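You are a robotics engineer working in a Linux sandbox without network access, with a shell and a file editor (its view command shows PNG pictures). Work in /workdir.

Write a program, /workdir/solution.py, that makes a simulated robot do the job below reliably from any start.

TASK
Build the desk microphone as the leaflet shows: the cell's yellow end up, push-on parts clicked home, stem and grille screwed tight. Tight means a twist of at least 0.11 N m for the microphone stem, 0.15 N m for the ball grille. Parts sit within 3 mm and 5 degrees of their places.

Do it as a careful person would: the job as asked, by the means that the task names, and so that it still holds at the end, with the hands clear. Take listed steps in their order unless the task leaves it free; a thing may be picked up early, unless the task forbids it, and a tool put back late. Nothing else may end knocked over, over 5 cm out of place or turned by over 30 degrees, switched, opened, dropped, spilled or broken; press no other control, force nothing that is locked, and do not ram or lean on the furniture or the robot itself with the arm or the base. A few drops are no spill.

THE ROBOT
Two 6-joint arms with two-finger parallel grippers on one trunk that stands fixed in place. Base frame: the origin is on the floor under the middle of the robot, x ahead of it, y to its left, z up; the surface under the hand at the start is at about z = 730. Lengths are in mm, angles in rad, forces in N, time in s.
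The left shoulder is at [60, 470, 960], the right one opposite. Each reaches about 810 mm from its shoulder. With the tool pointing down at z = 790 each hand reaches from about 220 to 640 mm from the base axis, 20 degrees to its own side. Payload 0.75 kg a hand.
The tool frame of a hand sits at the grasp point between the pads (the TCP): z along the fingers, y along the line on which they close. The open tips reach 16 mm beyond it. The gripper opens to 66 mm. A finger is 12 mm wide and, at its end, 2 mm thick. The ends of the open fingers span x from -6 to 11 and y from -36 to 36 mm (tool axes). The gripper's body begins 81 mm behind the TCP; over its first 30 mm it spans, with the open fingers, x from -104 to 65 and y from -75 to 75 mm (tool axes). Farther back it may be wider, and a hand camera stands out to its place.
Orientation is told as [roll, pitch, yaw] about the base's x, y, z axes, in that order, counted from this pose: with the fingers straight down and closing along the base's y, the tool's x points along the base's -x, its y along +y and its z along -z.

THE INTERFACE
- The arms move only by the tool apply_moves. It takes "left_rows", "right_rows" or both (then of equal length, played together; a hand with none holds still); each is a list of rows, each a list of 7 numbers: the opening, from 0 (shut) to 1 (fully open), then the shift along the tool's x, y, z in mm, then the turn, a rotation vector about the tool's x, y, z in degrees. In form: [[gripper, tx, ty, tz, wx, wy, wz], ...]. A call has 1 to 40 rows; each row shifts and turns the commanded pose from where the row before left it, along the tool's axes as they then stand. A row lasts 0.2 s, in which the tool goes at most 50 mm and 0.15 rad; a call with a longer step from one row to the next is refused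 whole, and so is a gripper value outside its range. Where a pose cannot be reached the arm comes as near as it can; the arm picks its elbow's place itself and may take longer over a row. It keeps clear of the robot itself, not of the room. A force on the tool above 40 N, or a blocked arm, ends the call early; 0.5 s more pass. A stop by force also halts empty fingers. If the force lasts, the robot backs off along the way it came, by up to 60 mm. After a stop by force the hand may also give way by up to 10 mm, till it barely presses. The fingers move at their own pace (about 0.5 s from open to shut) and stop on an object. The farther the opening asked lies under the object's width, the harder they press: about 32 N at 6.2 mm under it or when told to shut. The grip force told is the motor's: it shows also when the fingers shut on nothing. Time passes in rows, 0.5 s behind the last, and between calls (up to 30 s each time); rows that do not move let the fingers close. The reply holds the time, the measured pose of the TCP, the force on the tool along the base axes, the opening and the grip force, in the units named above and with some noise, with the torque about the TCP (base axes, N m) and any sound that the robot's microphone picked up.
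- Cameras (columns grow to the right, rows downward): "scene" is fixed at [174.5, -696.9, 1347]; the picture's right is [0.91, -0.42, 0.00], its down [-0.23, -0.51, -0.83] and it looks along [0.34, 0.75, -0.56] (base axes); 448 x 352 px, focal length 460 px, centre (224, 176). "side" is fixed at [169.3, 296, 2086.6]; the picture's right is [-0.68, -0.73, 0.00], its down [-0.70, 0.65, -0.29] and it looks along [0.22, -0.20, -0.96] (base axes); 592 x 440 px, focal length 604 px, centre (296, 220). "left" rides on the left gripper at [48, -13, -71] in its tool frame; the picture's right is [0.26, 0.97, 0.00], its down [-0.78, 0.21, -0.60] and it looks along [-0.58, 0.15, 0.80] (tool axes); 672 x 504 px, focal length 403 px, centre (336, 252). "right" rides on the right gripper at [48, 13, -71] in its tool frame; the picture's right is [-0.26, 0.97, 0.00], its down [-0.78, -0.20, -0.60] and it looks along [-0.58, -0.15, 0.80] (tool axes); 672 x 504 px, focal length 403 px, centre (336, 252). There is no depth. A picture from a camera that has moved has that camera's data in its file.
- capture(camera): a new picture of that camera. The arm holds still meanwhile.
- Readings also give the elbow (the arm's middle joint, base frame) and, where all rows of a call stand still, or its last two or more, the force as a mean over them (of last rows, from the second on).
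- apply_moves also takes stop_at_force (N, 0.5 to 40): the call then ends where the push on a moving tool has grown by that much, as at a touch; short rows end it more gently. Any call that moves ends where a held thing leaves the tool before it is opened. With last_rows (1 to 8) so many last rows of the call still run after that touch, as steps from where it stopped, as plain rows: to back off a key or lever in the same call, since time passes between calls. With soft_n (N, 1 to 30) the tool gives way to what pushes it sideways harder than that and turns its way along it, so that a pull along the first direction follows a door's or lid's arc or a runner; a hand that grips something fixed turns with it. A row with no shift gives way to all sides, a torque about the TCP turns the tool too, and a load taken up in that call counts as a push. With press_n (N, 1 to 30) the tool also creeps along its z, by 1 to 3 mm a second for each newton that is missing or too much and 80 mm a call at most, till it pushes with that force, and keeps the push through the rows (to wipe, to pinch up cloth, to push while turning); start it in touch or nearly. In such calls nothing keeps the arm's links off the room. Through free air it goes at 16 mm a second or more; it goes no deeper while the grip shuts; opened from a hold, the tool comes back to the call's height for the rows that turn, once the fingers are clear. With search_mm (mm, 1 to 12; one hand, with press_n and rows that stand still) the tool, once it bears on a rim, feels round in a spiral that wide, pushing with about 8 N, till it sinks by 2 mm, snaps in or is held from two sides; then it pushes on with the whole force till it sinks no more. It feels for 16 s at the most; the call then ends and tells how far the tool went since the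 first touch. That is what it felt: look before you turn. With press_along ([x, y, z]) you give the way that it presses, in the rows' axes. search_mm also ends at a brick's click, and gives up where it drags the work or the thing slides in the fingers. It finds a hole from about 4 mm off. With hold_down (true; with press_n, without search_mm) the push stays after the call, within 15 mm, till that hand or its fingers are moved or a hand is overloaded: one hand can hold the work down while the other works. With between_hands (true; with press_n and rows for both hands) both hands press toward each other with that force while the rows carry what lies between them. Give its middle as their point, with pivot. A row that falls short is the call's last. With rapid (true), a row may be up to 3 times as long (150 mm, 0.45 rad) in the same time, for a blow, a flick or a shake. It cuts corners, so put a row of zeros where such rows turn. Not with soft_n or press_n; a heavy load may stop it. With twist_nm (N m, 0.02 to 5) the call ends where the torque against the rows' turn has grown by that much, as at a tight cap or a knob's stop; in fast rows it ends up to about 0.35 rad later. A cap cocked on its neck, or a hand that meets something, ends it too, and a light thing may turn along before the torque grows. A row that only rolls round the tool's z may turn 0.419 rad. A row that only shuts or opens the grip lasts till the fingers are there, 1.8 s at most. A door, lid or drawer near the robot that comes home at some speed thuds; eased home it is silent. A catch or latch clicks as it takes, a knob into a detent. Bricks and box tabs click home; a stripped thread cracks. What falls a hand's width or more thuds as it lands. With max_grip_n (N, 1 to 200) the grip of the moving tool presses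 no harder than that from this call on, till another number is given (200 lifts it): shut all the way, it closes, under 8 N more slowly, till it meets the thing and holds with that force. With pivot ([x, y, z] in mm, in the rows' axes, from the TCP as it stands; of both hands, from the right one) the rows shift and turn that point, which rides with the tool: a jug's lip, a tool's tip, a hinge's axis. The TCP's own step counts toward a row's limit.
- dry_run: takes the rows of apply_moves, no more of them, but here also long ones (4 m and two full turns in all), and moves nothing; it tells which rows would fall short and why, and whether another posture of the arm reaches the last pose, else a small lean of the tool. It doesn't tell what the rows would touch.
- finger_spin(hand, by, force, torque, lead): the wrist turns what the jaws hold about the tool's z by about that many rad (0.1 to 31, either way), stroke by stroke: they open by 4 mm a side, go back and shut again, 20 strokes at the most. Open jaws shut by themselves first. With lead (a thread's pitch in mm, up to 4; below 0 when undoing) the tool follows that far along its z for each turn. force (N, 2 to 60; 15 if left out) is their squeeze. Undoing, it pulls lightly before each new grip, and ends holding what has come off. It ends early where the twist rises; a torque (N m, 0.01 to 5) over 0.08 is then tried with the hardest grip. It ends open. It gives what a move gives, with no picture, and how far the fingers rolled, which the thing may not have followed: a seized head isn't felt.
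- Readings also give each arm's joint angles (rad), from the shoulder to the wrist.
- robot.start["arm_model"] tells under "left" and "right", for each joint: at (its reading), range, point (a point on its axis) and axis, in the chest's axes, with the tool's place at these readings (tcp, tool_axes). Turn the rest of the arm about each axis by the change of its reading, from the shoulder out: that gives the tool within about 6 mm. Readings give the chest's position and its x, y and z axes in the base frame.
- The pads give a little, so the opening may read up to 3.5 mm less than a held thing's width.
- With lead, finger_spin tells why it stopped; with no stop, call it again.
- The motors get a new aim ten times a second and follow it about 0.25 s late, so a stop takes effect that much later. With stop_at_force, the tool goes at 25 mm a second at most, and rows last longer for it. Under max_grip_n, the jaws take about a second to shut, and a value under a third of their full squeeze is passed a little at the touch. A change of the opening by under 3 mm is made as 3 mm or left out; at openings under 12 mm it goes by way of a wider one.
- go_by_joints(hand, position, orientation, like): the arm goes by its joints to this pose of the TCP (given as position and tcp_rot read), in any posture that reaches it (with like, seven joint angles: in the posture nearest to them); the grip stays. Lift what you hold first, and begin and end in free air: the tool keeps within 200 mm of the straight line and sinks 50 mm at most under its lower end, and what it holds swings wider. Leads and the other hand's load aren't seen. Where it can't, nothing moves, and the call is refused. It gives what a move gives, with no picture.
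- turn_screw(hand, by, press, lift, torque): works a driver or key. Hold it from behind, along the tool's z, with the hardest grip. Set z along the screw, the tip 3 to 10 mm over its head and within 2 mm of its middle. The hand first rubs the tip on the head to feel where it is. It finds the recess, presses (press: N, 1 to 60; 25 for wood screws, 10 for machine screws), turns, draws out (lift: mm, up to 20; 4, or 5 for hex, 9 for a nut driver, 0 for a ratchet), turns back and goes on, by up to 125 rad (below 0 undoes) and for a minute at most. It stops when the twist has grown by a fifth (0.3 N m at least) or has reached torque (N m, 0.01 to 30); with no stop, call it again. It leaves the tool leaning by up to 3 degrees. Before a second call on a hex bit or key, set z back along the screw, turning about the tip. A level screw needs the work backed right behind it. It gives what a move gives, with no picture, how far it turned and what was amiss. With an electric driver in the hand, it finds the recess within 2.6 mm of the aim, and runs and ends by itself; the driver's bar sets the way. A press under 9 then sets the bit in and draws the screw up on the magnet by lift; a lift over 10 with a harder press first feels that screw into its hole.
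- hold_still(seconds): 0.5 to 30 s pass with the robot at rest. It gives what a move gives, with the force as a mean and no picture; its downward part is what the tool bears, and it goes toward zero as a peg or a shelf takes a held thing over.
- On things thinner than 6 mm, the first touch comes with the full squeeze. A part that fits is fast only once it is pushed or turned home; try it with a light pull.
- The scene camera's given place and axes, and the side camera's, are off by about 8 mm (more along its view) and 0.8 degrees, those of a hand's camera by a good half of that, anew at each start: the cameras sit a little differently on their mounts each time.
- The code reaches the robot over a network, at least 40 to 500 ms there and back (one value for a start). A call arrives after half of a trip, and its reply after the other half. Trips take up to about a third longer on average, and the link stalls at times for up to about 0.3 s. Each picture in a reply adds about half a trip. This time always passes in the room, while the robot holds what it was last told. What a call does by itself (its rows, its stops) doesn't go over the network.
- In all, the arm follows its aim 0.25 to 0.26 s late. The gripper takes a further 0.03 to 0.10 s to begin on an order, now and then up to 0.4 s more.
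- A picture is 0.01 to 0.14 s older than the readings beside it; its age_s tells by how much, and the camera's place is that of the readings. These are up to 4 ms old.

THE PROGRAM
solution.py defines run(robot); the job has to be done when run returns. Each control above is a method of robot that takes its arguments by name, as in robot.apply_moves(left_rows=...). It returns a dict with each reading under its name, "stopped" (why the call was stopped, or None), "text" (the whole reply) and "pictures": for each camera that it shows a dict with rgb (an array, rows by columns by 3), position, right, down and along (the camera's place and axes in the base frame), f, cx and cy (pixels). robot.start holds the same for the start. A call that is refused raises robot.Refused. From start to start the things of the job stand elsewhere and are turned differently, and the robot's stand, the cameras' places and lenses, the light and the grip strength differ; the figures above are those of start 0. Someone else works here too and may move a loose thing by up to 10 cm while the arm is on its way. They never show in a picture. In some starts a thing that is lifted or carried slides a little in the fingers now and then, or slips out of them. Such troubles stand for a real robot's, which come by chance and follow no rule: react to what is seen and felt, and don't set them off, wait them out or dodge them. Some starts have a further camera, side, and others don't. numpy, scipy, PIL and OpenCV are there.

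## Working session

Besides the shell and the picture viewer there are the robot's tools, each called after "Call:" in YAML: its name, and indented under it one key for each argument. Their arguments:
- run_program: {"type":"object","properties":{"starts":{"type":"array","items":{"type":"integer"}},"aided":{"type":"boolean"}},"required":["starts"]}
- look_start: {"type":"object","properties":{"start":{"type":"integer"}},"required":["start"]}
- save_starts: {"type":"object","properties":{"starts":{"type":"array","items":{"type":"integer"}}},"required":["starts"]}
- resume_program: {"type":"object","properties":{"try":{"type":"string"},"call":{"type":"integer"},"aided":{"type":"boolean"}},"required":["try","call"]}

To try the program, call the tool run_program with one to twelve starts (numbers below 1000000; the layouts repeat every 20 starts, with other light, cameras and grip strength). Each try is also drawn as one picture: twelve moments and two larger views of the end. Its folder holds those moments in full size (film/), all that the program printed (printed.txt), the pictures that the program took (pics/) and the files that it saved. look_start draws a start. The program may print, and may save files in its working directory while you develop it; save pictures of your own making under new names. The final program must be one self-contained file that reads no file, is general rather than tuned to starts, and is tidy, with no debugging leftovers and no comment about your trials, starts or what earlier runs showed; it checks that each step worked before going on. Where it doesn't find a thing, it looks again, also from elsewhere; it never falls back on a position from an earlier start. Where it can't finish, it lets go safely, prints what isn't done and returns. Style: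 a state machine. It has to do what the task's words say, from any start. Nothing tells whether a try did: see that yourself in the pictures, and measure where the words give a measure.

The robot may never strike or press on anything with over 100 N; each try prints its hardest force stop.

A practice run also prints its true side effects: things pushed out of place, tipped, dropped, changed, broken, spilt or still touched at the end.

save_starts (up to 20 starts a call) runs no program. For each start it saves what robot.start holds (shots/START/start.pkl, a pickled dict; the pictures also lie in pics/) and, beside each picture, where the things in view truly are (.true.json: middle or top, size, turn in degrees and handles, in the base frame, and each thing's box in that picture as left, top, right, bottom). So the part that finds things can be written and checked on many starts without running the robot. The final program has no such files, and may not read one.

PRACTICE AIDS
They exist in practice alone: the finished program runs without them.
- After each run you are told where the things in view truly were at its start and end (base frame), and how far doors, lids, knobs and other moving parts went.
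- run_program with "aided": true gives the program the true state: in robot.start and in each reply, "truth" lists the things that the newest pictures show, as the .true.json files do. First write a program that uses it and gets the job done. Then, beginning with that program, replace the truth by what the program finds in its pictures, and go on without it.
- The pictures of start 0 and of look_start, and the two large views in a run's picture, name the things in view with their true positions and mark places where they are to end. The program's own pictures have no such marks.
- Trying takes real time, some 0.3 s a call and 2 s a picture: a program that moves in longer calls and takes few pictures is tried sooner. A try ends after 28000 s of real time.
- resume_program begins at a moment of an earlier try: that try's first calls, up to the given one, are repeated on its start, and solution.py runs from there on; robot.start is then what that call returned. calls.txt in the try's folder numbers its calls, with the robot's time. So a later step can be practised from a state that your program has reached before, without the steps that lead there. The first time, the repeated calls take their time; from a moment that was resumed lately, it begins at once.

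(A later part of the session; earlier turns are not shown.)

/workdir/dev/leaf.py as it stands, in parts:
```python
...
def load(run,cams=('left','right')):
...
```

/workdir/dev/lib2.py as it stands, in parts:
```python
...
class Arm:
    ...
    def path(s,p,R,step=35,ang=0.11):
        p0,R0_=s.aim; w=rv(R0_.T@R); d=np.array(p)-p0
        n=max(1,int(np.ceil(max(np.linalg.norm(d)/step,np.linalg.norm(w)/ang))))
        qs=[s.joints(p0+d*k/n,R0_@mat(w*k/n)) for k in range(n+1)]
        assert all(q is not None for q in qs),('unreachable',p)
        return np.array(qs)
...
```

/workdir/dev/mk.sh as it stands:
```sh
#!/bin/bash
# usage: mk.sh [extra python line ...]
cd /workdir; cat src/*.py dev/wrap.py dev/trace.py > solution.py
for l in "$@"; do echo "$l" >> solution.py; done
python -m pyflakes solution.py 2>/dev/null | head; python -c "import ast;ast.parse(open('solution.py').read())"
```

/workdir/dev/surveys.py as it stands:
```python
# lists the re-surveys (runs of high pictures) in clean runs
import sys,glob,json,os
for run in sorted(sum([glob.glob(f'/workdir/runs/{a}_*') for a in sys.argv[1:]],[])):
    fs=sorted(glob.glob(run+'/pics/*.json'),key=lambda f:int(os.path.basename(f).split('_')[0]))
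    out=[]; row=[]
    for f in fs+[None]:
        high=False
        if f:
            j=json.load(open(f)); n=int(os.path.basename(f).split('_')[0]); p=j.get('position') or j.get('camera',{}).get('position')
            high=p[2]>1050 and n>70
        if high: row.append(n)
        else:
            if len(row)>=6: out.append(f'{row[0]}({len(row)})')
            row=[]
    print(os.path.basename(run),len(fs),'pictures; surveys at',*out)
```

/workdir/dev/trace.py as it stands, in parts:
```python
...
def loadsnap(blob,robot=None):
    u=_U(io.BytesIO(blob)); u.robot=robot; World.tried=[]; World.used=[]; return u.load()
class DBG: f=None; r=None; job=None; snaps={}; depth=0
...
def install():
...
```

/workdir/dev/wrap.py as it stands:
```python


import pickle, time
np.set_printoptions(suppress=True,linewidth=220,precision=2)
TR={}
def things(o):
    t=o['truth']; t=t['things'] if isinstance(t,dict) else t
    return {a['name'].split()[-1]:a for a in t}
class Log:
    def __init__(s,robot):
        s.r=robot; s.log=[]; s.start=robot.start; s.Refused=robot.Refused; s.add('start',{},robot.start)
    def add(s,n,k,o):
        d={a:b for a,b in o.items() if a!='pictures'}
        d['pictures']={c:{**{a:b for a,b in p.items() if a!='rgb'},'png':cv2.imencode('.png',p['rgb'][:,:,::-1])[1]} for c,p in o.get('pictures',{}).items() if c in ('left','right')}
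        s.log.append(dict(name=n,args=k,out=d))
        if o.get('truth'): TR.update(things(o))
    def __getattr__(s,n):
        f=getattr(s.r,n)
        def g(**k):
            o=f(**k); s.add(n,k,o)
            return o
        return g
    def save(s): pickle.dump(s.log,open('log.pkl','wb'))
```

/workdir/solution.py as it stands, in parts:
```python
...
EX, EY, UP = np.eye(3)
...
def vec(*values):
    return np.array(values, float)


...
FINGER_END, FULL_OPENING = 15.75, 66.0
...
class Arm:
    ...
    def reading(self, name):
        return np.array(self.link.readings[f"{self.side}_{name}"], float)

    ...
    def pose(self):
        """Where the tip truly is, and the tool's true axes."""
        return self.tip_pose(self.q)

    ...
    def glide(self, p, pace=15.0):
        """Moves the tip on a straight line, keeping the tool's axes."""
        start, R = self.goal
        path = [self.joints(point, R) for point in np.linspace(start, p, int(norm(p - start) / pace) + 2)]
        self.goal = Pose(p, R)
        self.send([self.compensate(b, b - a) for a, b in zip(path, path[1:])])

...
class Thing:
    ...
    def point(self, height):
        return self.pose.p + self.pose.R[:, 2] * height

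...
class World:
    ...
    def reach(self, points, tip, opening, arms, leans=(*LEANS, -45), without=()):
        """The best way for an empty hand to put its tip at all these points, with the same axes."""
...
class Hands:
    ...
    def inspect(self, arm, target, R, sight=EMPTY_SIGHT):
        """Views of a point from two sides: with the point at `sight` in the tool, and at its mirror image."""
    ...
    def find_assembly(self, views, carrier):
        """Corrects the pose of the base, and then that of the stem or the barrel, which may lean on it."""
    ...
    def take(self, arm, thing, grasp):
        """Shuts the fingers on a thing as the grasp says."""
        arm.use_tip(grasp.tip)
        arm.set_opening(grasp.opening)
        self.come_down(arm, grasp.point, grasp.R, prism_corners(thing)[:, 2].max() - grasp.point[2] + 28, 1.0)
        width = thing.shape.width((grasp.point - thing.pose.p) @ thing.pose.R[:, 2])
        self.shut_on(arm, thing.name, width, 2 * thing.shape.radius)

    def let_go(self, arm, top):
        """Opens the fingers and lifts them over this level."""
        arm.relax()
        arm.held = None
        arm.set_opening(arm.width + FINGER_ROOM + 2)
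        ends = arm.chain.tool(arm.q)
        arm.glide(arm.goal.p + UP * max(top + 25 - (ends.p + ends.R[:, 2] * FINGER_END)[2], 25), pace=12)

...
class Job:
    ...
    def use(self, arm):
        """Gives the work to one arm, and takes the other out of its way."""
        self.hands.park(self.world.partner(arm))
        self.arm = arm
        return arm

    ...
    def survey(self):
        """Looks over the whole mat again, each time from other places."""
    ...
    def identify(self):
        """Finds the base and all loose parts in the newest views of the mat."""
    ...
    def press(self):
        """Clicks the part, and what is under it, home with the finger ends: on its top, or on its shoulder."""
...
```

```bash
cd /workdir; cp solution.py dev/clean_060.py; dev/mk.sh
```

```text
(no output)
```

Call:
run_program:
  starts: [1004,157]
  aided: true

```text
start 1004: the program ran to its end; ended at 1704 s after 1001 calls; force stops 0; side effects: none; picture: runs/064_start1004/film.png
truly, at the start (base frame, mm): microphone cell middle [467.0, 22.0, 765.0], turned -75.0 degrees; channel colour ring middle [387.0, -350.0, 745.0], turned 45.0 degrees; gain wheel knob middle [451.0, 276.0, 748.0], turned 14.0 degrees; talk button cap middle [457.0, 225.0, 748.0], turned 69.0 degrees; microphone stem middle [420.0, 82.0, 750.0], turned 119.0 degrees; microphone barrel middle [321.0, 233.0, 756.0], turned 45.0 degrees; ball grille middle [431.0, -449.0, 768.0], turned -85.0 degrees; microphone capsule middle [291.0, -384.0, 753.0], turned 120.0 degrees; microphone base middle [423.0, -100.0, 758.0], turned -90.0 degrees; microphone work board middle [478.0, -100.0, 750.0], turned -90.0 degrees; microphone leaflet middle [642.0, -100.0,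 873.0], turned -90.0 degrees
truly, at the end (base frame, mm): microphone cell middle [312.0, 31.0, 893.0], turned -27.0 degrees; channel colour ring middle [312.0, 33.0, 889.0], turned -11.0 degrees; gain wheel knob middle [273.0, -5.0, 774.0], turned -30.0 degrees; talk button cap middle [327.0, -20.0, 773.0], turned 102.0 degrees; microphone stem middle [312.0, 32.0, 800.0], turned 82.0 degrees; microphone barrel middle [312.0, 32.0, 868.0], turned -54.0 degrees; ball grille middle [312.0, 31.0, 922.0], turned -96.0 degrees; microphone capsule middle [312.0, 31.0, 918.0], turned -46.0 degrees
The microphone is built.

start 157: the program ran to its end; ended at 1637 s after 1000 calls; force stops 0; side effects: none; picture: runs/064_start157/film.png
truly, at the start (base frame, mm): microphone cell middle [335.0, 12.0, 765.0], turned 163.0 degrees; channel colour ring middle [501.0, -388.0, 745.0], turned -66.0 degrees; gain wheel knob middle [526.0, 166.0, 748.0], turned -60.0 degrees; talk button cap middle [317.0, -81.0, 748.0], turned 135.0 degrees; microphone stem middle [447.0, 238.0, 750.0], turned 39.0 degrees; microphone barrel middle [413.0, 169.0, 756.0], turned -43.0 degrees; ball grille middle [375.0, -224.0, 768.0], turned -100.0 degrees; microphone capsule middle [299.0, -39.0, 753.0], turned -105.0 degrees; microphone base middle [423.0, -100.0, 758.0], turned -90.0 degrees; microphone work board middle [478.0, -100.0, 750.0], turned -90.0 degrees; microphone leaflet middle [642.0, -100.0, 873.0], turned -90.0 degrees
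truly, at the end (base frame, mm): microphone cell middle [296.0, 44.0, 893.0], turned 170.0 degrees; channel colour ring middle [296.0, 43.0, 889.0], turned 63.0 degrees; gain wheel knob middle [263.0, 1.0, 774.0], turned -120.0 degrees; talk button cap middle [319.0, -6.0, 773.0], turned 136.0 degrees; microphone stem middle [296.0, 43.0, 800.0], turned 2.0 degrees; microphone barrel middle [296.0, 44.0, 868.0], turned -73.0 degrees; ball grille middle [296.0, 44.0, 922.0], turned -3.0 degrees; microphone capsule middle [296.0, 44.0, 918.0], turned -168.0 degrees
The microphone is built.
```

```bash
cd /workdir; cat dev/wrap.py | head -40; tail -2 runs/063_start1004/calls.txt; grep "== finish" runs/064_start1004/dbg.txt; cat > dev/probe.py <<'E'
def run(robot):
    r=Log(robot); DBG.r=r; DBG.f=open('dbg.txt','w'); DBG.snaps={}; r.base=0; r.n=lambda: len(r.log)-1+r.base
    install()
    snaps=pickle.load(open('/workdir/runs/064_start1004/snaps.pkl','rb')); name,blob=snaps[max(snaps)]
    job=DBG.job=loadsnap(blob,r); job.link.readings=r.start; w=job.world; h=job.hands
    def show(t):
        r.capture(camera='scene'); r.capture(camera=job.arm.side); print(t,'clicks',job.link.clicks,{n:TR[n]['centre'] for n in ('base','stem','barrel','ring','grille') if n in TR})
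    for a in job.arms: a.aim,a.goal,a.aim_known,a.trim=a.q,a.pose,False,np.zeros(6)
    job.survey(); job.identify(); job.name='grille'; arm=job.use(w.builder); th=w.things['grille']
    g=w.reach([th.point(31.4)],vec(0.5,0,FINGER_END-7),66,[arm],[0])
    h.find_assembly(h.inspect(arm,th.point(31.4),g.R),'barrel'); th=w.things['grille']; show('before')
    h.take(arm,th,g._replace(point=th.point(31.4)))
    for k in range(4):
        arm.glide(arm.goal.p+2.5*UP); print(arm.pose.p,arm.reading('ft_force')); show('pull')
    for k in range(4): arm.glide(arm.goal.p-2.5*UP)
    h.let_go(arm,th.point(55)[2]); show('let go')
    job.press(); show('pressed')
E
cat src/*.py dev/wrap.py dev/trace.py dev/probe.py > solution.py
```

```text
import pickle, time
np.set_printoptions(suppress=True,linewidth=220,precision=2)
TR={}
def things(o):
    t=o['truth']; t=t['things'] if isinstance(t,dict) else t
    return {a['name'].split()[-1]:a for a in t}
class Log:
    def __init__(s,robot):
        s.r=robot; s.log=[]; s.start=robot.start; s.Refused=robot.Refused; s.add('start',{},robot.start)
    def add(s,n,k,o):
        d={a:b for a,b in o.items() if a!='pictures'}
        d['pictures']={c:{**{a:b for a,b in p.items() if a!='rgb'},'png':cv2.imencode('.png',p['rgb'][:,:,::-1])[1]} for c,p in o.get('pictures',{}).items() if c in ('left','right')}
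        s.log.append(dict(name=n,args=k,out=d))
        if o.get('truth'): TR.update(things(o))
    def __getattr__(s,n):
        f=getattr(s.r,n)
        def g(**k):
            o=f(**k); s.add(n,k,o)
            return o
        return g
    def save(s): pickle.dump(s.log,open('log.pkl','wb'))
897 1541.1 s capture
898 1548.1 s apply_moves
 998 == finish grille t=1695
```

Call:
resume_program:
  try: "063_start1004"
  call: 898
  aided: true

```text
start 1004: the program ran to its end; ended at 1691 s after 95 calls; force stops 0; side effects: none; picture: runs/065_start1004/film.png
truly, at the start (base frame, mm): microphone cell middle [467.0, 22.0, 765.0], turned -75.0 degrees; channel colour ring middle [387.0, -350.0, 745.0], turned 45.0 degrees; gain wheel knob middle [451.0, 276.0, 748.0], turned 14.0 degrees; talk button cap middle [457.0, 225.0, 748.0], turned 69.0 degrees; microphone stem middle [420.0, 82.0, 750.0], turned 119.0 degrees; microphone barrel middle [321.0, 233.0, 756.0], turned 45.0 degrees; ball grille middle [431.0, -449.0, 768.0], turned -85.0 degrees; microphone capsule middle [291.0, -384.0, 753.0], turned 120.0 degrees; microphone base middle [423.0, -100.0, 758.0], turned -90.0 degrees; microphone work board middle [478.0, -100.0, 750.0], turned -90.0 degrees; microphone leaflet middle [642.0, -100.0, 873.0], turned -90.0 degrees
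truly, at the end (base frame, mm): microphone cell middle [309.0, 30.0, 893.0], turned -52.0 degrees; channel colour ring middle [308.0, 30.0, 889.0], turned -66.0 degrees; gain wheel knob middle [270.0, -9.0, 774.0], turned 125.0 degrees; talk button cap middle [325.0, -21.0, 773.0], turned 78.0 degrees; microphone stem middle [308.0, 30.0, 800.0], turned 29.0 degrees; microphone barrel middle [308.0, 29.0, 868.0], turned 96.0 degrees; ball grille middle [309.0, 29.0, 922.0], turned -116.0 degrees; microphone capsule middle [309.0, 29.0, 918.0], turned -55.0 degrees; microphone base middle [303.0, 8.0, 758.0], turned -13.0 degrees; microphone work board middle [478.0, -100.0, 750.0], turned -90.0 degrees; microphone leaflet middle [642.0, -100.0, 873.0], turned -90.0 degrees
before clicks 4 {'base': [303.0, 8.0, 758.0], 'stem': [308.0, 30.0, 800.0], 'barrel': [308.0, 29.0, 869.0], 'ring': [308.0, 30.0, 890.0], 'grille': [308.0, 29.0, 923.0]}
[308.6  30.9 924.4] [-4.   6.1 -9.6]
pull clicks 4 {'base': [303.0, 8.0, 758.0], 'stem': [308.0, 30.0, 800.0], 'barrel': [308.0, 30.0, 868.0], 'ring': [308.0, 31.0, 890.0], 'grille': [309.0, 30.0, 923.0]}
[308.   31.7 924.6] [ -4.6   6.7 -11.4]
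pull clicks 4 {'base': [303.0, 8.0, 758.0], 'stem': [308.0, 30.0, 800.0], 'barrel': [308.0, 30.0, 869.0], 'ring': [308.0, 31.0, 890.0], 'grille': [309.0, 31.0, 923.0]}
[307.8  32.4 924.5] [ -5.4   5.9 -12.4]
pull clicks 4 {'base': [303.0, 8.0, 758.0], 'stem': [308.0, 30.0, 800.0], 'barrel': [308.0, 31.0, 869.0], 'ring': [308.0, 32.0, 890.0], 'grille': [308.0, 32.0, 923.0]}
[307.5  33.2 924.8] [ -4.9   6.3 -14.5]
pull clicks 4 {'base': [303.0, 8.0, 758.0], 'stem': [308.0, 30.0, 800.0], 'barrel': [308.0, 31.0, 869.0], 'ring': [308.0, 32.0, 890.0], 'grille': [308.0, 32.0, 923.0]}
let go clicks 4 {'base': [303.0, 8.0, 758.0], 'stem': [308.0, 30.0, 800.0], 'barrel': [309.0, 29.0, 869.0], 'ring': [309.0, 29.0, 890.0], 'grille': [310.0, 27.0, 923.0]}
pressed clicks 4 {'base': [303.0, 8.0, 758.0], 'stem': [308.0, 30.0, 800.0], 'barrel': [308.0, 29.0, 868.0], 'ring': [308.0, 30.0, 889.0], 'grille': [309.0, 29.0, 922.0]}
```

```bash
cd /workdir; cat src/*.py > solution.py; md5sum solution.py dev/clean_060.py
```

```text
36605cbbdba5f882be5883971bbab7fe  solution.py
36605cbbdba5f882be5883971bbab7fe  dev/clean_060.py
```

Call:
run_program:
  starts: [2008,2009,2010,2011,2012,2013,2014]

```text
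start 2008: the program ran to its end; ended at 1053 s after 872 calls; force stops 0; side effects: none; picture: runs/066_start2008/film.png
truly, at the start (base frame, mm): microphone cell middle [422.0, -274.0, 765.0], turned -163.0 degrees; channel colour ring middle [307.0, -46.0, 745.0], turned 21.0 degrees; gain wheel knob middle [374.0, 242.0, 748.0], turned 15.0 degrees; talk button cap middle [316.0, 81.0, 748.0], turned 116.0 degrees; microphone stem middle [302.0, 349.0, 750.0], turned 125.0 degrees; microphone barrel middle [469.0, 441.0, 756.0], turned -153.0 degrees; ball grille middle [505.0, -196.0, 768.0], turned 141.0 degrees; microphone capsule middle [486.0, -269.0, 753.0], turned 73.0 degrees; microphone base middle [423.0, 100.0, 758.0], turned -90.0 degrees; microphone work board middle [478.0, 100.0, 750.0], turned -90.0 degrees; microphone leaflet middle [642.0, 100.0, 873.0], turned -90.0 degrees
truly, at the end (base frame, mm): microphone cell middle [310.0, 79.0, 893.0], turned 152.0 degrees; channel colour ring middle [310.0, 79.0, 889.0], turned -98.0 degrees; gain wheel knob middle [262.0, 103.0, 774.0], turned 31.0 degrees; talk button cap middle [266.0, 47.0, 773.0], turned -153.0 degrees; microphone stem middle [310.0, 77.0, 800.0], turned -21.0 degrees; microphone barrel middle [310.0, 78.0, 868.0], turned 62.0 degrees; ball grille middle [310.0, 79.0, 922.0], turned 113.0 degrees; microphone capsule middle [310.0, 79.0, 918.0], turned 27.0 degrees; microphone base middle [288.0, 76.0, 758.0], turned -87.0 degrees
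The microphone is built.

start 2009: the program ran to its end; ended at 1426 s after 937 calls; force stops 0; side effects: none; picture: runs/066_start2009/film.png
truly, at the start (base frame, mm): microphone cell middle [374.0, -396.0, 765.0], turned 154.0 degrees; channel colour ring middle [428.0, -196.0, 745.0], turned 57.0 degrees; gain wheel knob middle [549.0, 72.0, 748.0], turned -37.0 degrees; talk button cap middle [414.0, 215.0, 748.0], turned 132.0 degrees; microphone stem middle [486.0, 113.0, 750.0], turned -166.0 degrees; microphone barrel middle [374.0, 290.0, 756.0], turned 49.0 degrees; ball grille middle [554.0, -313.0, 768.0], turned -136.0 degrees; microphone capsule middle [488.0, 50.0, 753.0], turned 174.0 degrees; microphone base middle [473.0, -50.0, 758.0], turned -90.0 degrees; microphone work board middle [528.0, -50.0, 750.0], turned -90.0 degrees; microphone leaflet middle [692.0, -50.0, 873.0], turned -90.0 degrees
truly, at the end (base frame, mm): microphone cell middle [353.0, 84.0, 894.0], turned -18.0 degrees; channel colour ring middle [353.0, 84.0, 890.0], turned -177.0 degrees; gain wheel knob middle [304.0, 59.0, 774.0], turned 24.0 degrees; talk button cap middle [352.0, 29.0, 773.0], turned 102.0 degrees; microphone stem middle [353.0, 83.0, 800.0], turned 51.0 degrees; microphone barrel middle [353.0, 83.0, 869.0], turned -48.0 degrees; ball grille middle [353.0, 84.0, 923.0], turned -34.0 degrees; microphone capsule middle [353.0, 84.0, 919.0], turned 107.0 degrees
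The microphone is built.

start 2010: the program ran to its end; ended at 1336 s after 846 calls; force stops 0; side effects: none; picture: runs/066_start2010/film.png
truly, at the start (base frame, mm): microphone cell middle [291.0, -49.0, 765.0], turned -151.0 degrees; channel colour ring middle [514.0, -197.0, 745.0], turned 98.0 degrees; gain wheel knob middle [508.0, 201.0, 748.0], turned -97.0 degrees; talk button cap middle [388.0, 398.0, 748.0], turned 66.0 degrees; microphone stem middle [525.0, 347.0, 750.0], turned 126.0 degrees; microphone barrel middle [427.0, 472.0, 756.0], turned 171.0 degrees; ball grille middle [351.0, -242.0, 768.0], turned -13.0 degrees; microphone capsule middle [392.0, -59.0, 753.0], turned -141.0 degrees; microphone base middle [423.0, 100.0, 758.0], turned -90.0 degrees; microphone work board middle [478.0, 100.0, 750.0], turned -90.0 degrees; microphone leaflet middle [642.0, 100.0, 873.0], turned -90.0 degrees
truly, at the end (base frame, mm): microphone cell middle [348.0, 63.0, 893.0], turned -179.0 degrees; channel colour ring middle [347.0, 64.0, 889.0], turned -150.0 degrees; gain wheel knob middle [300.0, 90.0, 774.0], turned 53.0 degrees; talk button cap middle [301.0, 34.0, 773.0], turned 124.0 degrees; microphone stem middle [347.0, 63.0, 800.0], turned -30.0 degrees; microphone barrel middle [347.0, 63.0, 868.0], turned 97.0 degrees; ball grille middle [347.0, 64.0, 922.0], turned -98.0 degrees; microphone capsule middle [347.0, 64.0, 918.0], turned -112.0 degrees
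The microphone is built.

start 2011: the program ran to its end; ended at 1075 s after 847 calls; force stops 0; side effects: none; picture: runs/066_start2011/film.png
truly, at the start (base frame, mm): microphone cell middle [466.0, -96.0, 765.0], turned 103.0 degrees; channel colour ring middle [497.0, -271.0, 745.0], turned 168.0 degrees; gain wheel knob middle [333.0, 108.0, 748.0], turned -64.0 degrees; talk button cap middle [298.0, 245.0, 748.0], turned 142.0 degrees; microphone stem middle [379.0, 137.0, 750.0], turned 169.0 degrees; microphone barrel middle [412.0, 306.0, 756.0], turned 50.0 degrees; ball grille middle [306.0, -217.0, 768.0], turned -7.0 degrees; microphone capsule middle [518.0, -322.0, 753.0], turned -51.0 degrees; microphone base middle [423.0, 0.0, 758.0], turned -90.0 degrees; microphone work board middle [478.0, 0.0, 750.0], turned -90.0 degrees; microphone leaflet middle [642.0, 0.0, 873.0], turned -90.0 degrees
truly, at the end (base frame, mm): microphone cell middle [306.0, 39.0, 893.0], turned 112.0 degrees; channel colour ring middle [306.0, 39.0, 889.0], turned -86.0 degrees; gain wheel knob middle [257.0, 61.0, 774.0], turned 43.0 degrees; talk button cap middle [263.0, 6.0, 773.0], turned 68.0 degrees; microphone stem middle [306.0, 39.0, 800.0], turned 2.0 degrees; microphone barrel middle [306.0, 39.0, 868.0], turned 64.0 degrees; ball grille middle [306.0, 39.0, 922.0], turned -95.0 degrees; microphone capsule middle [306.0, 39.0, 918.0], turned -61.0 degrees
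The microphone is built.

start 2012: the program ran to its end; ended at 1558 s after 1001 calls; force stops 0; side effects: none; picture: runs/066_start2012/film.png
truly, at the start (base frame, mm): microphone cell middle [485.0, -333.0, 765.0], turned -21.0 degrees; channel colour ring middle [562.0, -311.0, 745.0], turned -43.0 degrees; gain wheel knob middle [418.0, -5.0, 748.0], turned -123.0 degrees; talk button cap middle [436.0, 127.0, 748.0], turned -21.0 degrees; microphone stem middle [560.0, 369.0, 750.0], turned -7.0 degrees; microphone barrel middle [521.0, 152.0, 756.0], turned -161.0 degrees; ball grille middle [552.0, -191.0, 768.0], turned 124.0 degrees; microphone capsule middle [390.0, -319.0, 753.0], turned 180.0 degrees; microphone base middle [523.0, 0.0, 758.0], turned -90.0 degrees; microphone work board middle [578.0, 0.0, 750.0], turned -90.0 degrees; microphone leaflet middle [742.0, 0.0, 873.0], turned -90.0 degrees
truly, at the end (base frame, mm): microphone cell middle [409.0, 78.0, 893.0], turned -31.0 degrees; channel colour ring middle [408.0, 78.0, 889.0], turned -30.0 degrees; gain wheel knob middle [361.0, 101.0, 774.0], turned -75.0 degrees; talk button cap middle [366.0, 45.0, 773.0], turned -141.0 degrees; microphone stem middle [409.0, 78.0, 800.0], turned 19.0 degrees; microphone barrel middle [409.0, 78.0, 868.0], turned -114.0 degrees; ball grille middle [409.0, 78.0, 922.0], turned 78.0 degrees; microphone capsule middle [409.0, 78.0, 918.0], turned 146.0 degrees
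The microphone is built.

start 2013: the program ran to its end; ended at 1322 s after 824 calls; force stops 0; side effects: none; picture: runs/066_start2013/film.png
truly, at the start (base frame, mm): microphone cell middle [349.0, -148.0, 765.0], turned -153.0 degrees; channel colour ring middle [360.0, -306.0, 745.0], turned -105.0 degrees; gain wheel knob middle [449.0, 193.0, 748.0], turned -168.0 degrees; talk button cap middle [292.0, 54.0, 748.0], turned 39.0 degrees; microphone stem middle [415.0, 326.0, 750.0], turned -127.0 degrees; microphone barrel middle [514.0, 198.0, 756.0], turned 2.0 degrees; ball grille middle [421.0, -216.0, 768.0], turned -36.0 degrees; microphone capsule middle [290.0, -332.0, 753.0], turned 92.0 degrees; microphone base middle [423.0, -50.0, 758.0], turned -90.0 degrees; microphone work board middle [478.0, -50.0, 750.0], turned -90.0 degrees; microphone leaflet middle [642.0, -50.0, 873.0], turned -90.0 degrees
truly, at the end (base frame, mm): microphone cell middle [301.0, 47.0, 894.0], turned 20.0 degrees; channel colour ring middle [300.0, 47.0, 890.0], turned -129.0 degrees; gain wheel knob middle [247.0, 42.0, 774.0], turned 145.0 degrees; talk button cap middle [280.0, -3.0, 773.0], turned 16.0 degrees; microphone stem middle [301.0, 46.0, 800.0], turned 49.0 degrees; microphone barrel middle [301.0, 46.0, 868.0], turned -9.0 degrees; ball grille middle [301.0, 46.0, 922.0], turned -175.0 degrees; microphone capsule middle [301.0, 46.0, 918.0], turned -73.0 degrees
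The microphone is built.

start 2014: the program ran to its end; ended at 1211 s after 871 calls; force stops 0; side effects: none; picture: runs/066_start2014/film.png
truly, at the start (base frame, mm): microphone cell middle [391.0, -169.0, 765.0], turned 46.0 degrees; channel colour ring middle [325.0, -312.0, 745.0], turned -117.0 degrees; gain wheel knob middle [453.0, 54.0, 748.0], turned -38.0 degrees; talk button cap middle [490.0, 109.0, 748.0], turned -164.0 degrees; microphone stem middle [399.0, 148.0, 750.0], turned -162.0 degrees; microphone barrel middle [438.0, 312.0, 756.0], turned 52.0 degrees; ball grille middle [537.0, -313.0, 768.0], turned 97.0 degrees; microphone capsule middle [486.0, -399.0, 753.0], turned -9.0 degrees; microphone base middle [423.0, -50.0, 758.0], turned -90.0 degrees; microphone work board middle [478.0, -50.0, 750.0], turned -90.0 degrees; microphone leaflet middle [642.0, -50.0, 873.0], turned -90.0 degrees
truly, at the end (base frame, mm): microphone cell middle [305.0, 49.0, 893.0], turned 159.0 degrees; channel colour ring middle [306.0, 49.0, 890.0], turned 74.0 degrees; gain wheel knob middle [253.0, 37.0, 774.0], turned -130.0 degrees; talk button cap middle [291.0, -4.0, 773.0], turned -161.0 degrees; microphone stem middle [306.0, 48.0, 800.0], turned -7.0 degrees; microphone barrel middle [306.0, 48.0, 868.0], turned -55.0 degrees; ball grille middle [305.0, 49.0, 922.0], turned 86.0 degrees; microphone capsule middle [305.0, 49.0, 918.0], turned -57.0 degrees
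The microphone is built.
```

```bash
cd /workdir; md5sum solution.py dev/clean_060.py; cat src/*.py | md5sum; wc -l solution.py; grep -n "truth\|open(\|pickle\|dbg\|print(" solution.py; ls -d runs/06[0-9]_* | tr '\n' ' '; echo; python dev/surveys.py 060 061 062 063 066
```

```text
36605cbbdba5f882be5883971bbab7fe  solution.py
36605cbbdba5f882be5883971bbab7fe  dev/clean_060.py
36605cbbdba5f882be5883971bbab7fe  -
1963 solution.py
1937:        print("The microphone is built.")
1958:        print(f"Stopped because {reason}. Not done: {', '.join(name for name in PARTS if name not in self.done)}.")
runs/060_start121 runs/060_start122 runs/060_start123 runs/060_start124 runs/060_start126 runs/060_start127 runs/060_start128 runs/061_start129 runs/061_start130 runs/061_start131 runs/061_start132 runs/061_start133 runs/061_start134 runs/061_start135 runs/062_start136 runs/062_start137 runs/062_start138 runs/062_start139 runs/062_start140 runs/062_start145 runs/062_start157 runs/063_start1001 runs/063_start1002 runs/063_start1003 runs/063_start1004 runs/063_start1005 runs/063_start1006 runs/063_start1007 runs/064_start1004 runs/064_start157 runs/065_start1004 runs/066_start2008 runs/066_start2009 runs/066_start2010 runs/066_start2011 runs/066_start2012 runs/066_start2013 runs/066_start2014 
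060_start121 120 pictures; surveys at
060_start122 114 pictures; surveys at
060_start123 136 pictures; surveys at 100(10)
060_start124 118 pictures; surveys at
060_start126 110 pictures; surveys at
060_start127 120 pictures; surveys at 135(10)
060_start128 130 pictures; surveys at
061_start129 122 pictures; surveys at 636(6)
061_start130 118 pictures; surveys at 224(10)
061_start131 132 pictures; surveys at 171(10)
061_start132 132 pictures; surveys at
061_start133 118 pictures; surveys at
061_start134 114 pictures; surveys at
061_start135 116 pictures; surveys at
062_start136 136 pictures; surveys at 275(10) 327(10)
062_start137 140 pictures; surveys at 237(10)
062_start138 128 pictures; surveys at
062_start139 157 pictures; surveys at 640(10) 824(10)
062_start140 126 pictures; surveys at 107(10)
062_start145 118 pictures; surveys at 653(6)
062_start157 142 pictures; surveys at 187(10)
063_start1001 116 pictures; surveys at
063_start1002 136 pictures; surveys at 277(10)
063_start1003 137 pictures; surveys at 814(10)
063_start1004 138 pictures; surveys at 122(10) 171(10)
063_start1005 128 pictures; surveys at 657(6)
063_start1006 139 pictures; surveys at 185(10) 708(10)
063_start1007 108 pictures; surveys at
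066_start2008 120 pictures; surveys at
066_start2009 138 pictures; surveys at 182(10) 661(6)
066_start2010 134 pictures; surveys at 283(10) 335(10)
066_start2011 116 pictures; surveys at 657(6)
066_start2012 138 pictures; surveys at 157(10)
066_start2013 112 pictures; surveys at 624(6)
066_start2014 128 pictures; surveys at 139(10)
```

Call:
run_program:
  starts: [2015,2016,2017,2018,2019,2020,2023]

```text
start 2015: the program ran to its end; ended at 1234 s after 833 calls; force stops 0; side effects: none; picture: runs/067_start2015/film.png
truly, at the start (base frame, mm): microphone cell middle [391.0, -63.0, 765.0], turned -9.0 degrees; channel colour ring middle [496.0, -256.0, 745.0], turned 39.0 degrees; gain wheel knob middle [363.0, 224.0, 748.0], turned 18.0 degrees; talk button cap middle [469.0, 198.0, 748.0], turned -93.0 degrees; microphone stem middle [411.0, 253.0, 750.0], turned 177.0 degrees; microphone barrel middle [520.0, 384.0, 756.0], turned 38.0 degrees; ball grille middle [310.0, 47.0, 768.0], turned -165.0 degrees; microphone capsule middle [385.0, -216.0, 753.0], turned -46.0 degrees; microphone base middle [423.0, 100.0, 758.0], turned -90.0 degrees; microphone work board middle [478.0, 100.0, 750.0], turned -90.0 degrees; microphone leaflet middle [642.0, 100.0, 873.0], turned -90.0 degrees
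truly, at the end (base frame, mm): microphone cell middle [304.0, 40.0, 893.0], turned 36.0 degrees; channel colour ring middle [304.0, 40.0, 889.0], turned 146.0 degrees; gain wheel knob middle [257.0, 66.0, 774.0], turned 109.0 degrees; talk button cap middle [258.0, 10.0, 773.0], turned -18.0 degrees; microphone stem middle [304.0, 39.0, 800.0], turned 66.0 degrees; microphone barrel middle [304.0, 39.0, 868.0], turned 115.0 degrees; ball grille middle [305.0, 40.0, 922.0], turned -132.0 degrees; microphone capsule middle [305.0, 40.0, 918.0], turned 76.0 degrees
The microphone is built.

start 2016: the program ran to its end; ended at 1193 s after 883 calls; force stops 0; side effects: none; picture: runs/067_start2016/film.png
truly, at the start (base frame, mm): microphone cell middle [412.0, -210.0, 765.0], turned 104.0 degrees; channel colour ring middle [307.0, -265.0, 745.0], turned -109.0 degrees; gain wheel knob middle [340.0, 234.0, 748.0], turned 97.0 degrees; talk button cap middle [320.0, 369.0, 748.0], turned -23.0 degrees; microphone stem middle [418.0, 370.0, 750.0], turned 62.0 degrees; microphone barrel middle [397.0, 209.0, 756.0], turned -138.0 degrees; ball grille middle [417.0, -125.0, 768.0], turned 59.0 degrees; microphone capsule middle [348.0, -131.0, 753.0], turned 49.0 degrees; microphone base middle [423.0, 0.0, 758.0], turned -90.0 degrees; microphone work board middle [478.0, 0.0, 750.0], turned -90.0 degrees; microphone leaflet middle [642.0, 0.0, 873.0], turned -90.0 degrees
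truly, at the end (base frame, mm): microphone cell middle [307.0, 45.0, 893.0], turned 56.0 degrees; channel colour ring middle [306.0, 45.0, 889.0], turned 58.0 degrees; gain wheel knob middle [252.0, 39.0, 774.0], turned 143.0 degrees; talk button cap middle [287.0, -6.0, 773.0], turned -112.0 degrees; microphone stem middle [306.0, 44.0, 800.0], turned 61.0 degrees; microphone barrel middle [306.0, 45.0, 868.0], turned 64.0 degrees; ball grille middle [307.0, 45.0, 922.0], turned 29.0 degrees; microphone capsule middle [307.0, 45.0, 918.0], turned 24.0 degrees
The microphone is built.

start 2017: the program ran to its end; ended at 1337 s after 1056 calls; force stops 0; side effects: none; picture: runs/067_start2017/film.png
truly, at the start (base frame, mm): microphone cell middle [335.0, 12.0, 765.0], turned 163.0 degrees; channel colour ring middle [501.0, -388.0, 745.0], turned -66.0 degrees; gain wheel knob middle [526.0, 166.0, 748.0], turned -60.0 degrees; talk button cap middle [317.0, -81.0, 748.0], turned 135.0 degrees; microphone stem middle [447.0, 238.0, 750.0], turned 39.0 degrees; microphone barrel middle [413.0, 169.0, 756.0], turned -43.0 degrees; ball grille middle [375.0, -224.0, 768.0], turned -100.0 degrees; microphone capsule middle [299.0, -39.0, 753.0], turned -105.0 degrees; microphone base middle [423.0, -100.0, 758.0], turned -90.0 degrees; microphone work board middle [478.0, -100.0, 750.0], turned -90.0 degrees; microphone leaflet middle [642.0, -100.0, 873.0], turned -90.0 degrees
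truly, at the end (base frame, mm): microphone cell middle [300.0, 44.0, 893.0], turned -171.0 degrees; channel colour ring middle [300.0, 44.0, 889.0], turned 83.0 degrees; gain wheel knob middle [269.0, 1.0, 774.0], turned -91.0 degrees; talk button cap middle [324.0, -4.0, 773.0], turned -63.0 degrees; microphone stem middle [301.0, 44.0, 800.0], turned 65.0 degrees; microphone barrel middle [300.0, 44.0, 868.0], turned -51.0 degrees; ball grille middle [300.0, 45.0, 922.0], turned -15.0 degrees; microphone capsule middle [300.0, 45.0, 918.0], turned -135.0 degrees
The microphone is built.

start 2018: the program ran to its end; ended at 1312 s after 961 calls; force stops 0; side effects: none; picture: runs/067_start2018/film.png
truly, at the start (base frame, mm): microphone cell middle [361.0, -104.0, 765.0], turned -111.0 degrees; channel colour ring middle [483.0, -188.0, 745.0], turned -72.0 degrees; gain wheel knob middle [344.0, 238.0, 748.0], turned 5.0 degrees; talk button cap middle [419.0, 227.0, 748.0], turned -32.0 degrees; microphone stem middle [464.0, 298.0, 750.0], turned -66.0 degrees; microphone barrel middle [296.0, 318.0, 756.0], turned -127.0 degrees; ball grille middle [373.0, -174.0, 768.0], turned -101.0 degrees; microphone capsule middle [346.0, -68.0, 753.0], turned 178.0 degrees; microphone base middle [373.0, 100.0, 758.0], turned -90.0 degrees; microphone work board middle [428.0, 100.0, 750.0], turned -90.0 degrees; microphone leaflet middle [592.0, 100.0, 873.0], turned -90.0 degrees
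truly, at the end (base frame, mm): microphone cell middle [279.0, 40.0, 893.0], turned -99.0 degrees; channel colour ring middle [277.0, 40.0, 889.0], turned -35.0 degrees; gain wheel knob middle [242.0, 79.0, 774.0], turned 4.0 degrees; talk button cap middle [226.0, 26.0, 773.0], turned -152.0 degrees; microphone stem middle [278.0, 39.0, 800.0], turned 9.0 degrees; microphone barrel middle [278.0, 39.0, 868.0], turned -23.0 degrees; ball grille middle [278.0, 40.0, 922.0], turned -17.0 degrees; microphone capsule middle [278.0, 40.0, 918.0], turned 103.0 degrees
The microphone is built.

start 2019: the program ran to its end; ended at 1104 s after 844 calls; force stops 0; side effects: none; picture: runs/067_start2019/film.png
truly, at the start (base frame, mm): microphone cell middle [351.0, 60.0, 765.0], turned 163.0 degrees; channel colour ring middle [422.0, -234.0, 745.0], turned 149.0 degrees; gain wheel knob middle [375.0, 342.0, 741.0], turned 2.0 degrees; talk button cap middle [450.0, 184.0, 748.0], turned -153.0 degrees; microphone stem middle [508.0, 216.0, 750.0], turned 91.0 degrees; microphone barrel middle [430.0, 262.0, 756.0], turned 39.0 degrees; ball grille middle [505.0, -243.0, 768.0], turned -85.0 degrees; microphone capsule middle [405.0, -404.0, 753.0], turned 150.0 degrees; microphone base middle [423.0, -50.0, 758.0], turned -90.0 degrees; microphone work board middle [478.0, -50.0, 750.0], turned -90.0 degrees; microphone leaflet middle [642.0, -50.0, 873.0], turned -90.0 degrees
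truly, at the end (base frame, mm): microphone cell middle [299.0, 41.0, 893.0], turned -170.0 degrees; channel colour ring middle [299.0, 41.0, 889.0], turned 93.0 degrees; gain wheel knob middle [245.0, 43.0, 774.0], turned 164.0 degrees; talk button cap middle [271.0, -6.0, 773.0], turned -108.0 degrees; microphone stem middle [298.0, 40.0, 800.0], turned -138.0 degrees; microphone barrel middle [299.0, 41.0, 868.0], turned 71.0 degrees; ball grille middle [299.0, 42.0, 922.0], turned -9.0 degrees; microphone capsule middle [299.0, 42.0, 918.0], turned -2.0 degrees
The microphone is built.

start 2020: the program ran to its end; ended at 1152 s after 865 calls; force stops 0; side effects: none; picture: runs/067_start2020/film.png
truly, at the start (base frame, mm): microphone cell middle [504.0, -329.0, 765.0], turned 100.0 degrees; channel colour ring middle [367.0, -157.0, 745.0], turned 122.0 degrees; gain wheel knob middle [432.0, 282.0, 748.0], turned -44.0 degrees; talk button cap middle [339.0, 24.0, 748.0], turned -111.0 degrees; microphone stem middle [364.0, 361.0, 750.0], turned 39.0 degrees; microphone barrel middle [356.0, 130.0, 756.0], turned 9.0 degrees; ball grille middle [572.0, -218.0, 768.0], turned -110.0 degrees; microphone capsule middle [393.0, -57.0, 753.0], turned 159.0 degrees; microphone base middle [473.0, 50.0, 758.0], turned -90.0 degrees; microphone work board middle [528.0, 50.0, 750.0], turned -90.0 degrees; microphone leaflet middle [692.0, 50.0, 873.0], turned -90.0 degrees
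truly, at the end (base frame, mm): channel colour ring middle [351.0, 71.0, 889.0], turned -168.0 degrees; gain wheel knob middle [297.0, 76.0, 774.0], turned 33.0 degrees; talk button cap middle [319.0, 25.0, 773.0], turned -175.0 degrees; microphone stem middle [351.0, 69.0, 800.0], turned 51.0 degrees; microphone barrel middle [350.0, 69.0, 868.0], turned -38.0 degrees; ball grille middle [350.0, 70.0, 922.0], turned -46.0 degrees; microphone capsule middle [350.0, 70.0, 918.0], turned -137.0 degrees
The microphone is built.

start 2023: the program ran to its end; ended at 1385 s after 988 calls; force stops 0; side effects: none; picture: runs/067_start2023/film.png
truly, at the start (base frame, mm): microphone cell middle [360.0, -150.0, 765.0], turned 176.0 degrees; channel colour ring middle [468.0, -262.0, 745.0], turned 94.0 degrees; gain wheel knob middle [487.0, 57.0, 748.0], turned -53.0 degrees; talk button cap middle [364.0, -74.0, 748.0], turned 66.0 degrees; microphone stem middle [353.0, 307.0, 750.0], turned -121.0 degrees; microphone barrel middle [442.0, 128.0, 756.0], turned 8.0 degrees; ball grille middle [556.0, -270.0, 768.0], turned 96.0 degrees; microphone capsule middle [510.0, -390.0, 753.0], turned -26.0 degrees; microphone base middle [473.0, -50.0, 758.0], turned -90.0 degrees; microphone work board middle [528.0, -50.0, 750.0], turned -90.0 degrees; microphone leaflet middle [692.0, -50.0, 873.0], turned -90.0 degrees
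truly, at the end (base frame, mm): microphone cell middle [362.0, 53.0, 893.0], turned -82.0 degrees; channel colour ring middle [362.0, 53.0, 889.0], turned -30.0 degrees; gain wheel knob middle [309.0, 58.0, 774.0], turned -128.0 degrees; talk button cap middle [332.0, 7.0, 773.0], turned 129.0 degrees; microphone stem middle [362.0, 52.0, 800.0], turned 20.0 degrees; microphone barrel middle [362.0, 52.0, 868.0], turned -102.0 degrees; ball grille middle [361.0, 53.0, 922.0], turned 175.0 degrees; microphone capsule middle [361.0, 53.0, 918.0], turned -43.0 degrees
The microphone is built.
```

```bash
cd /workdir; cat > dev/cellpic.py <<'E'
# contact sheet: for each run, the last picture in which the cell's yellow end shows over the ring
import sys,glob,cv2,numpy as np,os
def yellow(run,hue,sat,osat):
    for f in sorted(glob.glob(run+'/pics/*.png'),key=lambda f:-int(os.path.basename(f).split('_')[0])):
        im=cv2.imread(f); h=cv2.cvtColor(cv2.GaussianBlur(im,(5,5),0),cv2.COLOR_BGR2HSV)
        y=((h[...,0]>hue)&(h[...,0]<36)&(h[...,1]>sat)&(h[...,2]>125)).astype(np.uint8)
        o=((h[...,0]>5)&(h[...,0]<17)&(h[...,1]>osat)&(h[...,2]>80)).astype(np.uint8)
        n,l,s,c=cv2.connectedComponentsWithStats(y)
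        for k in range(1,n):
            x0,y0=c[k].astype(int); w,hh,a=s[k,2:5]
            if 350<a<4000 and 0.6<w/hh<1.7 and a>0.5*w*hh and o[max(0,y0-90):y0+90,max(0,x0-90):x0+90].sum()>1000 and 60<x0<610 and 60<y0<444:
                return im,x0,y0,f
ims=[]
for run in sorted(sum([glob.glob(f'/workdir/runs/{a}_*') for a in sys.argv[1:]],[])):
    pick=yellow(run,21,130,180) or yellow(run,19,110,150)
    if not pick: print(run,'none'); continue
    im,x0,y0,f=pick
    a=np.ascontiguousarray(cv2.getRectSubPix(im,(210,210),(float(x0),float(y0)-20))[::-1,::-1])
    cv2.putText(a,run.split('start')[-1]+' '+os.path.basename(f)[:-4],(3,14),0,0.5,(0,255,255)); ims.append(a)
while len(ims)%7: ims.append(ims[0]*0)
cv2.imwrite('/workdir/v/a.png',np.vstack([np.hstack(ims[r:r+7]) for r in range(0,len(ims),7)]))
E
python dev/cellpic.py 062 063 066 067; python dev/surveys.py 067
```

```text
067_start2015 114 pictures; surveys at
067_start2016 127 pictures; surveys at 612(10)
067_start2017 143 pictures; surveys at 368(10)
067_start2018 131 pictures; surveys at 298(10)
067_start2019 120 pictures; surveys at
067_start2020 116 pictures; surveys at
067_start2023 128 pictures; surveys at
```

View /workdir/v/a.png

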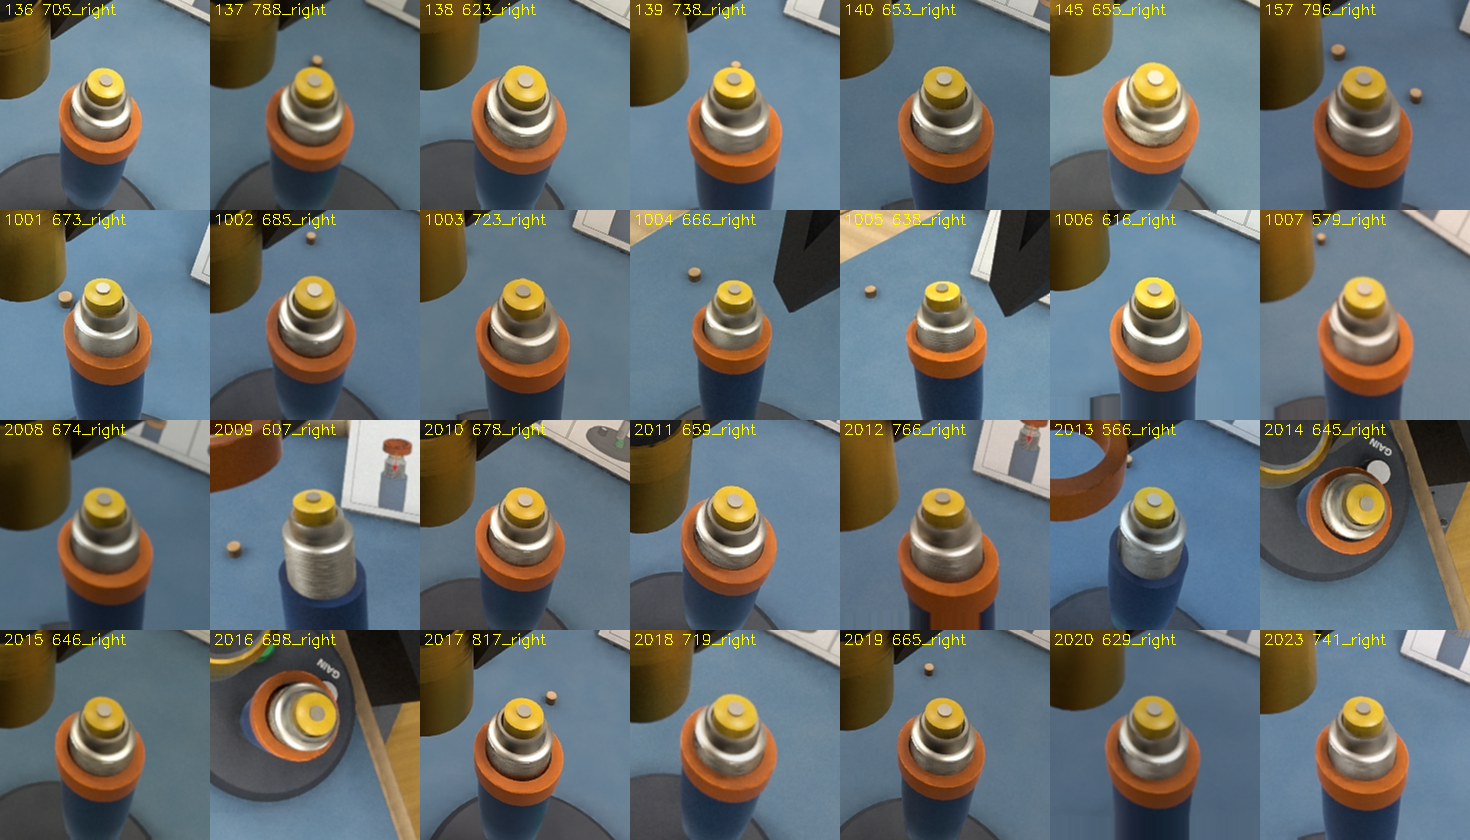

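```bash
cd /workdir && md5sum solution.py dev/clean_060.py && wc -l solution.py && cat dev/surveys.py && ls runs/063_start1002 && ls runs/063_start1002/pics | tail -30 && cat runs/063_start1002/printed.txt
```

```text
36605cbbdba5f882be5883971bbab7fe  solution.py
36605cbbdba5f882be5883971bbab7fe  dev/clean_060.py
1963 solution.py
# lists the re-surveys (runs of high pictures) in clean runs
import sys,glob,json,os
for run in sorted(sum([glob.glob(f'/workdir/runs/{a}_*') for a in sys.argv[1:]],[])):
    fs=sorted(glob.glob(run+'/pics/*.json'),key=lambda f:int(os.path.basename(f).split('_')[0]))
    out=[]; row=[]
    for f in fs+[None]:
        high=False
        if f:
            j=json.load(open(f)); n=int(os.path.basename(f).split('_')[0]); p=j.get('position') or j.get('camera',{}).get('position')
            high=p[2]>1050 and n>70
        if high: row.append(n)
        else:
            if len(row)>=6: out.append(f'{row[0]}({len(row)})')
            row=[]
    print(os.path.basename(run),len(fs),'pictures; surveys at',*out)
calls.txt
film
film.png
pics
printed.txt
solution.py
915_left.json
915_left.png
919_right.json
919_right.png
921_right.json
921_right.png
944_left.json
944_left.png
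946_left.json
946_left.png
949_left.json
949_left.png
951_left.json
951_left.png
956_right.json
956_right.png
958_right.json
958_right.png
982_left.json
982_left.png
984_left.json
984_left.png
987_left.json
987_left.png
989_left.json
989_left.png
993_right.json
993_right.png
995_right.json
995_right.png
The microphone is built.
```

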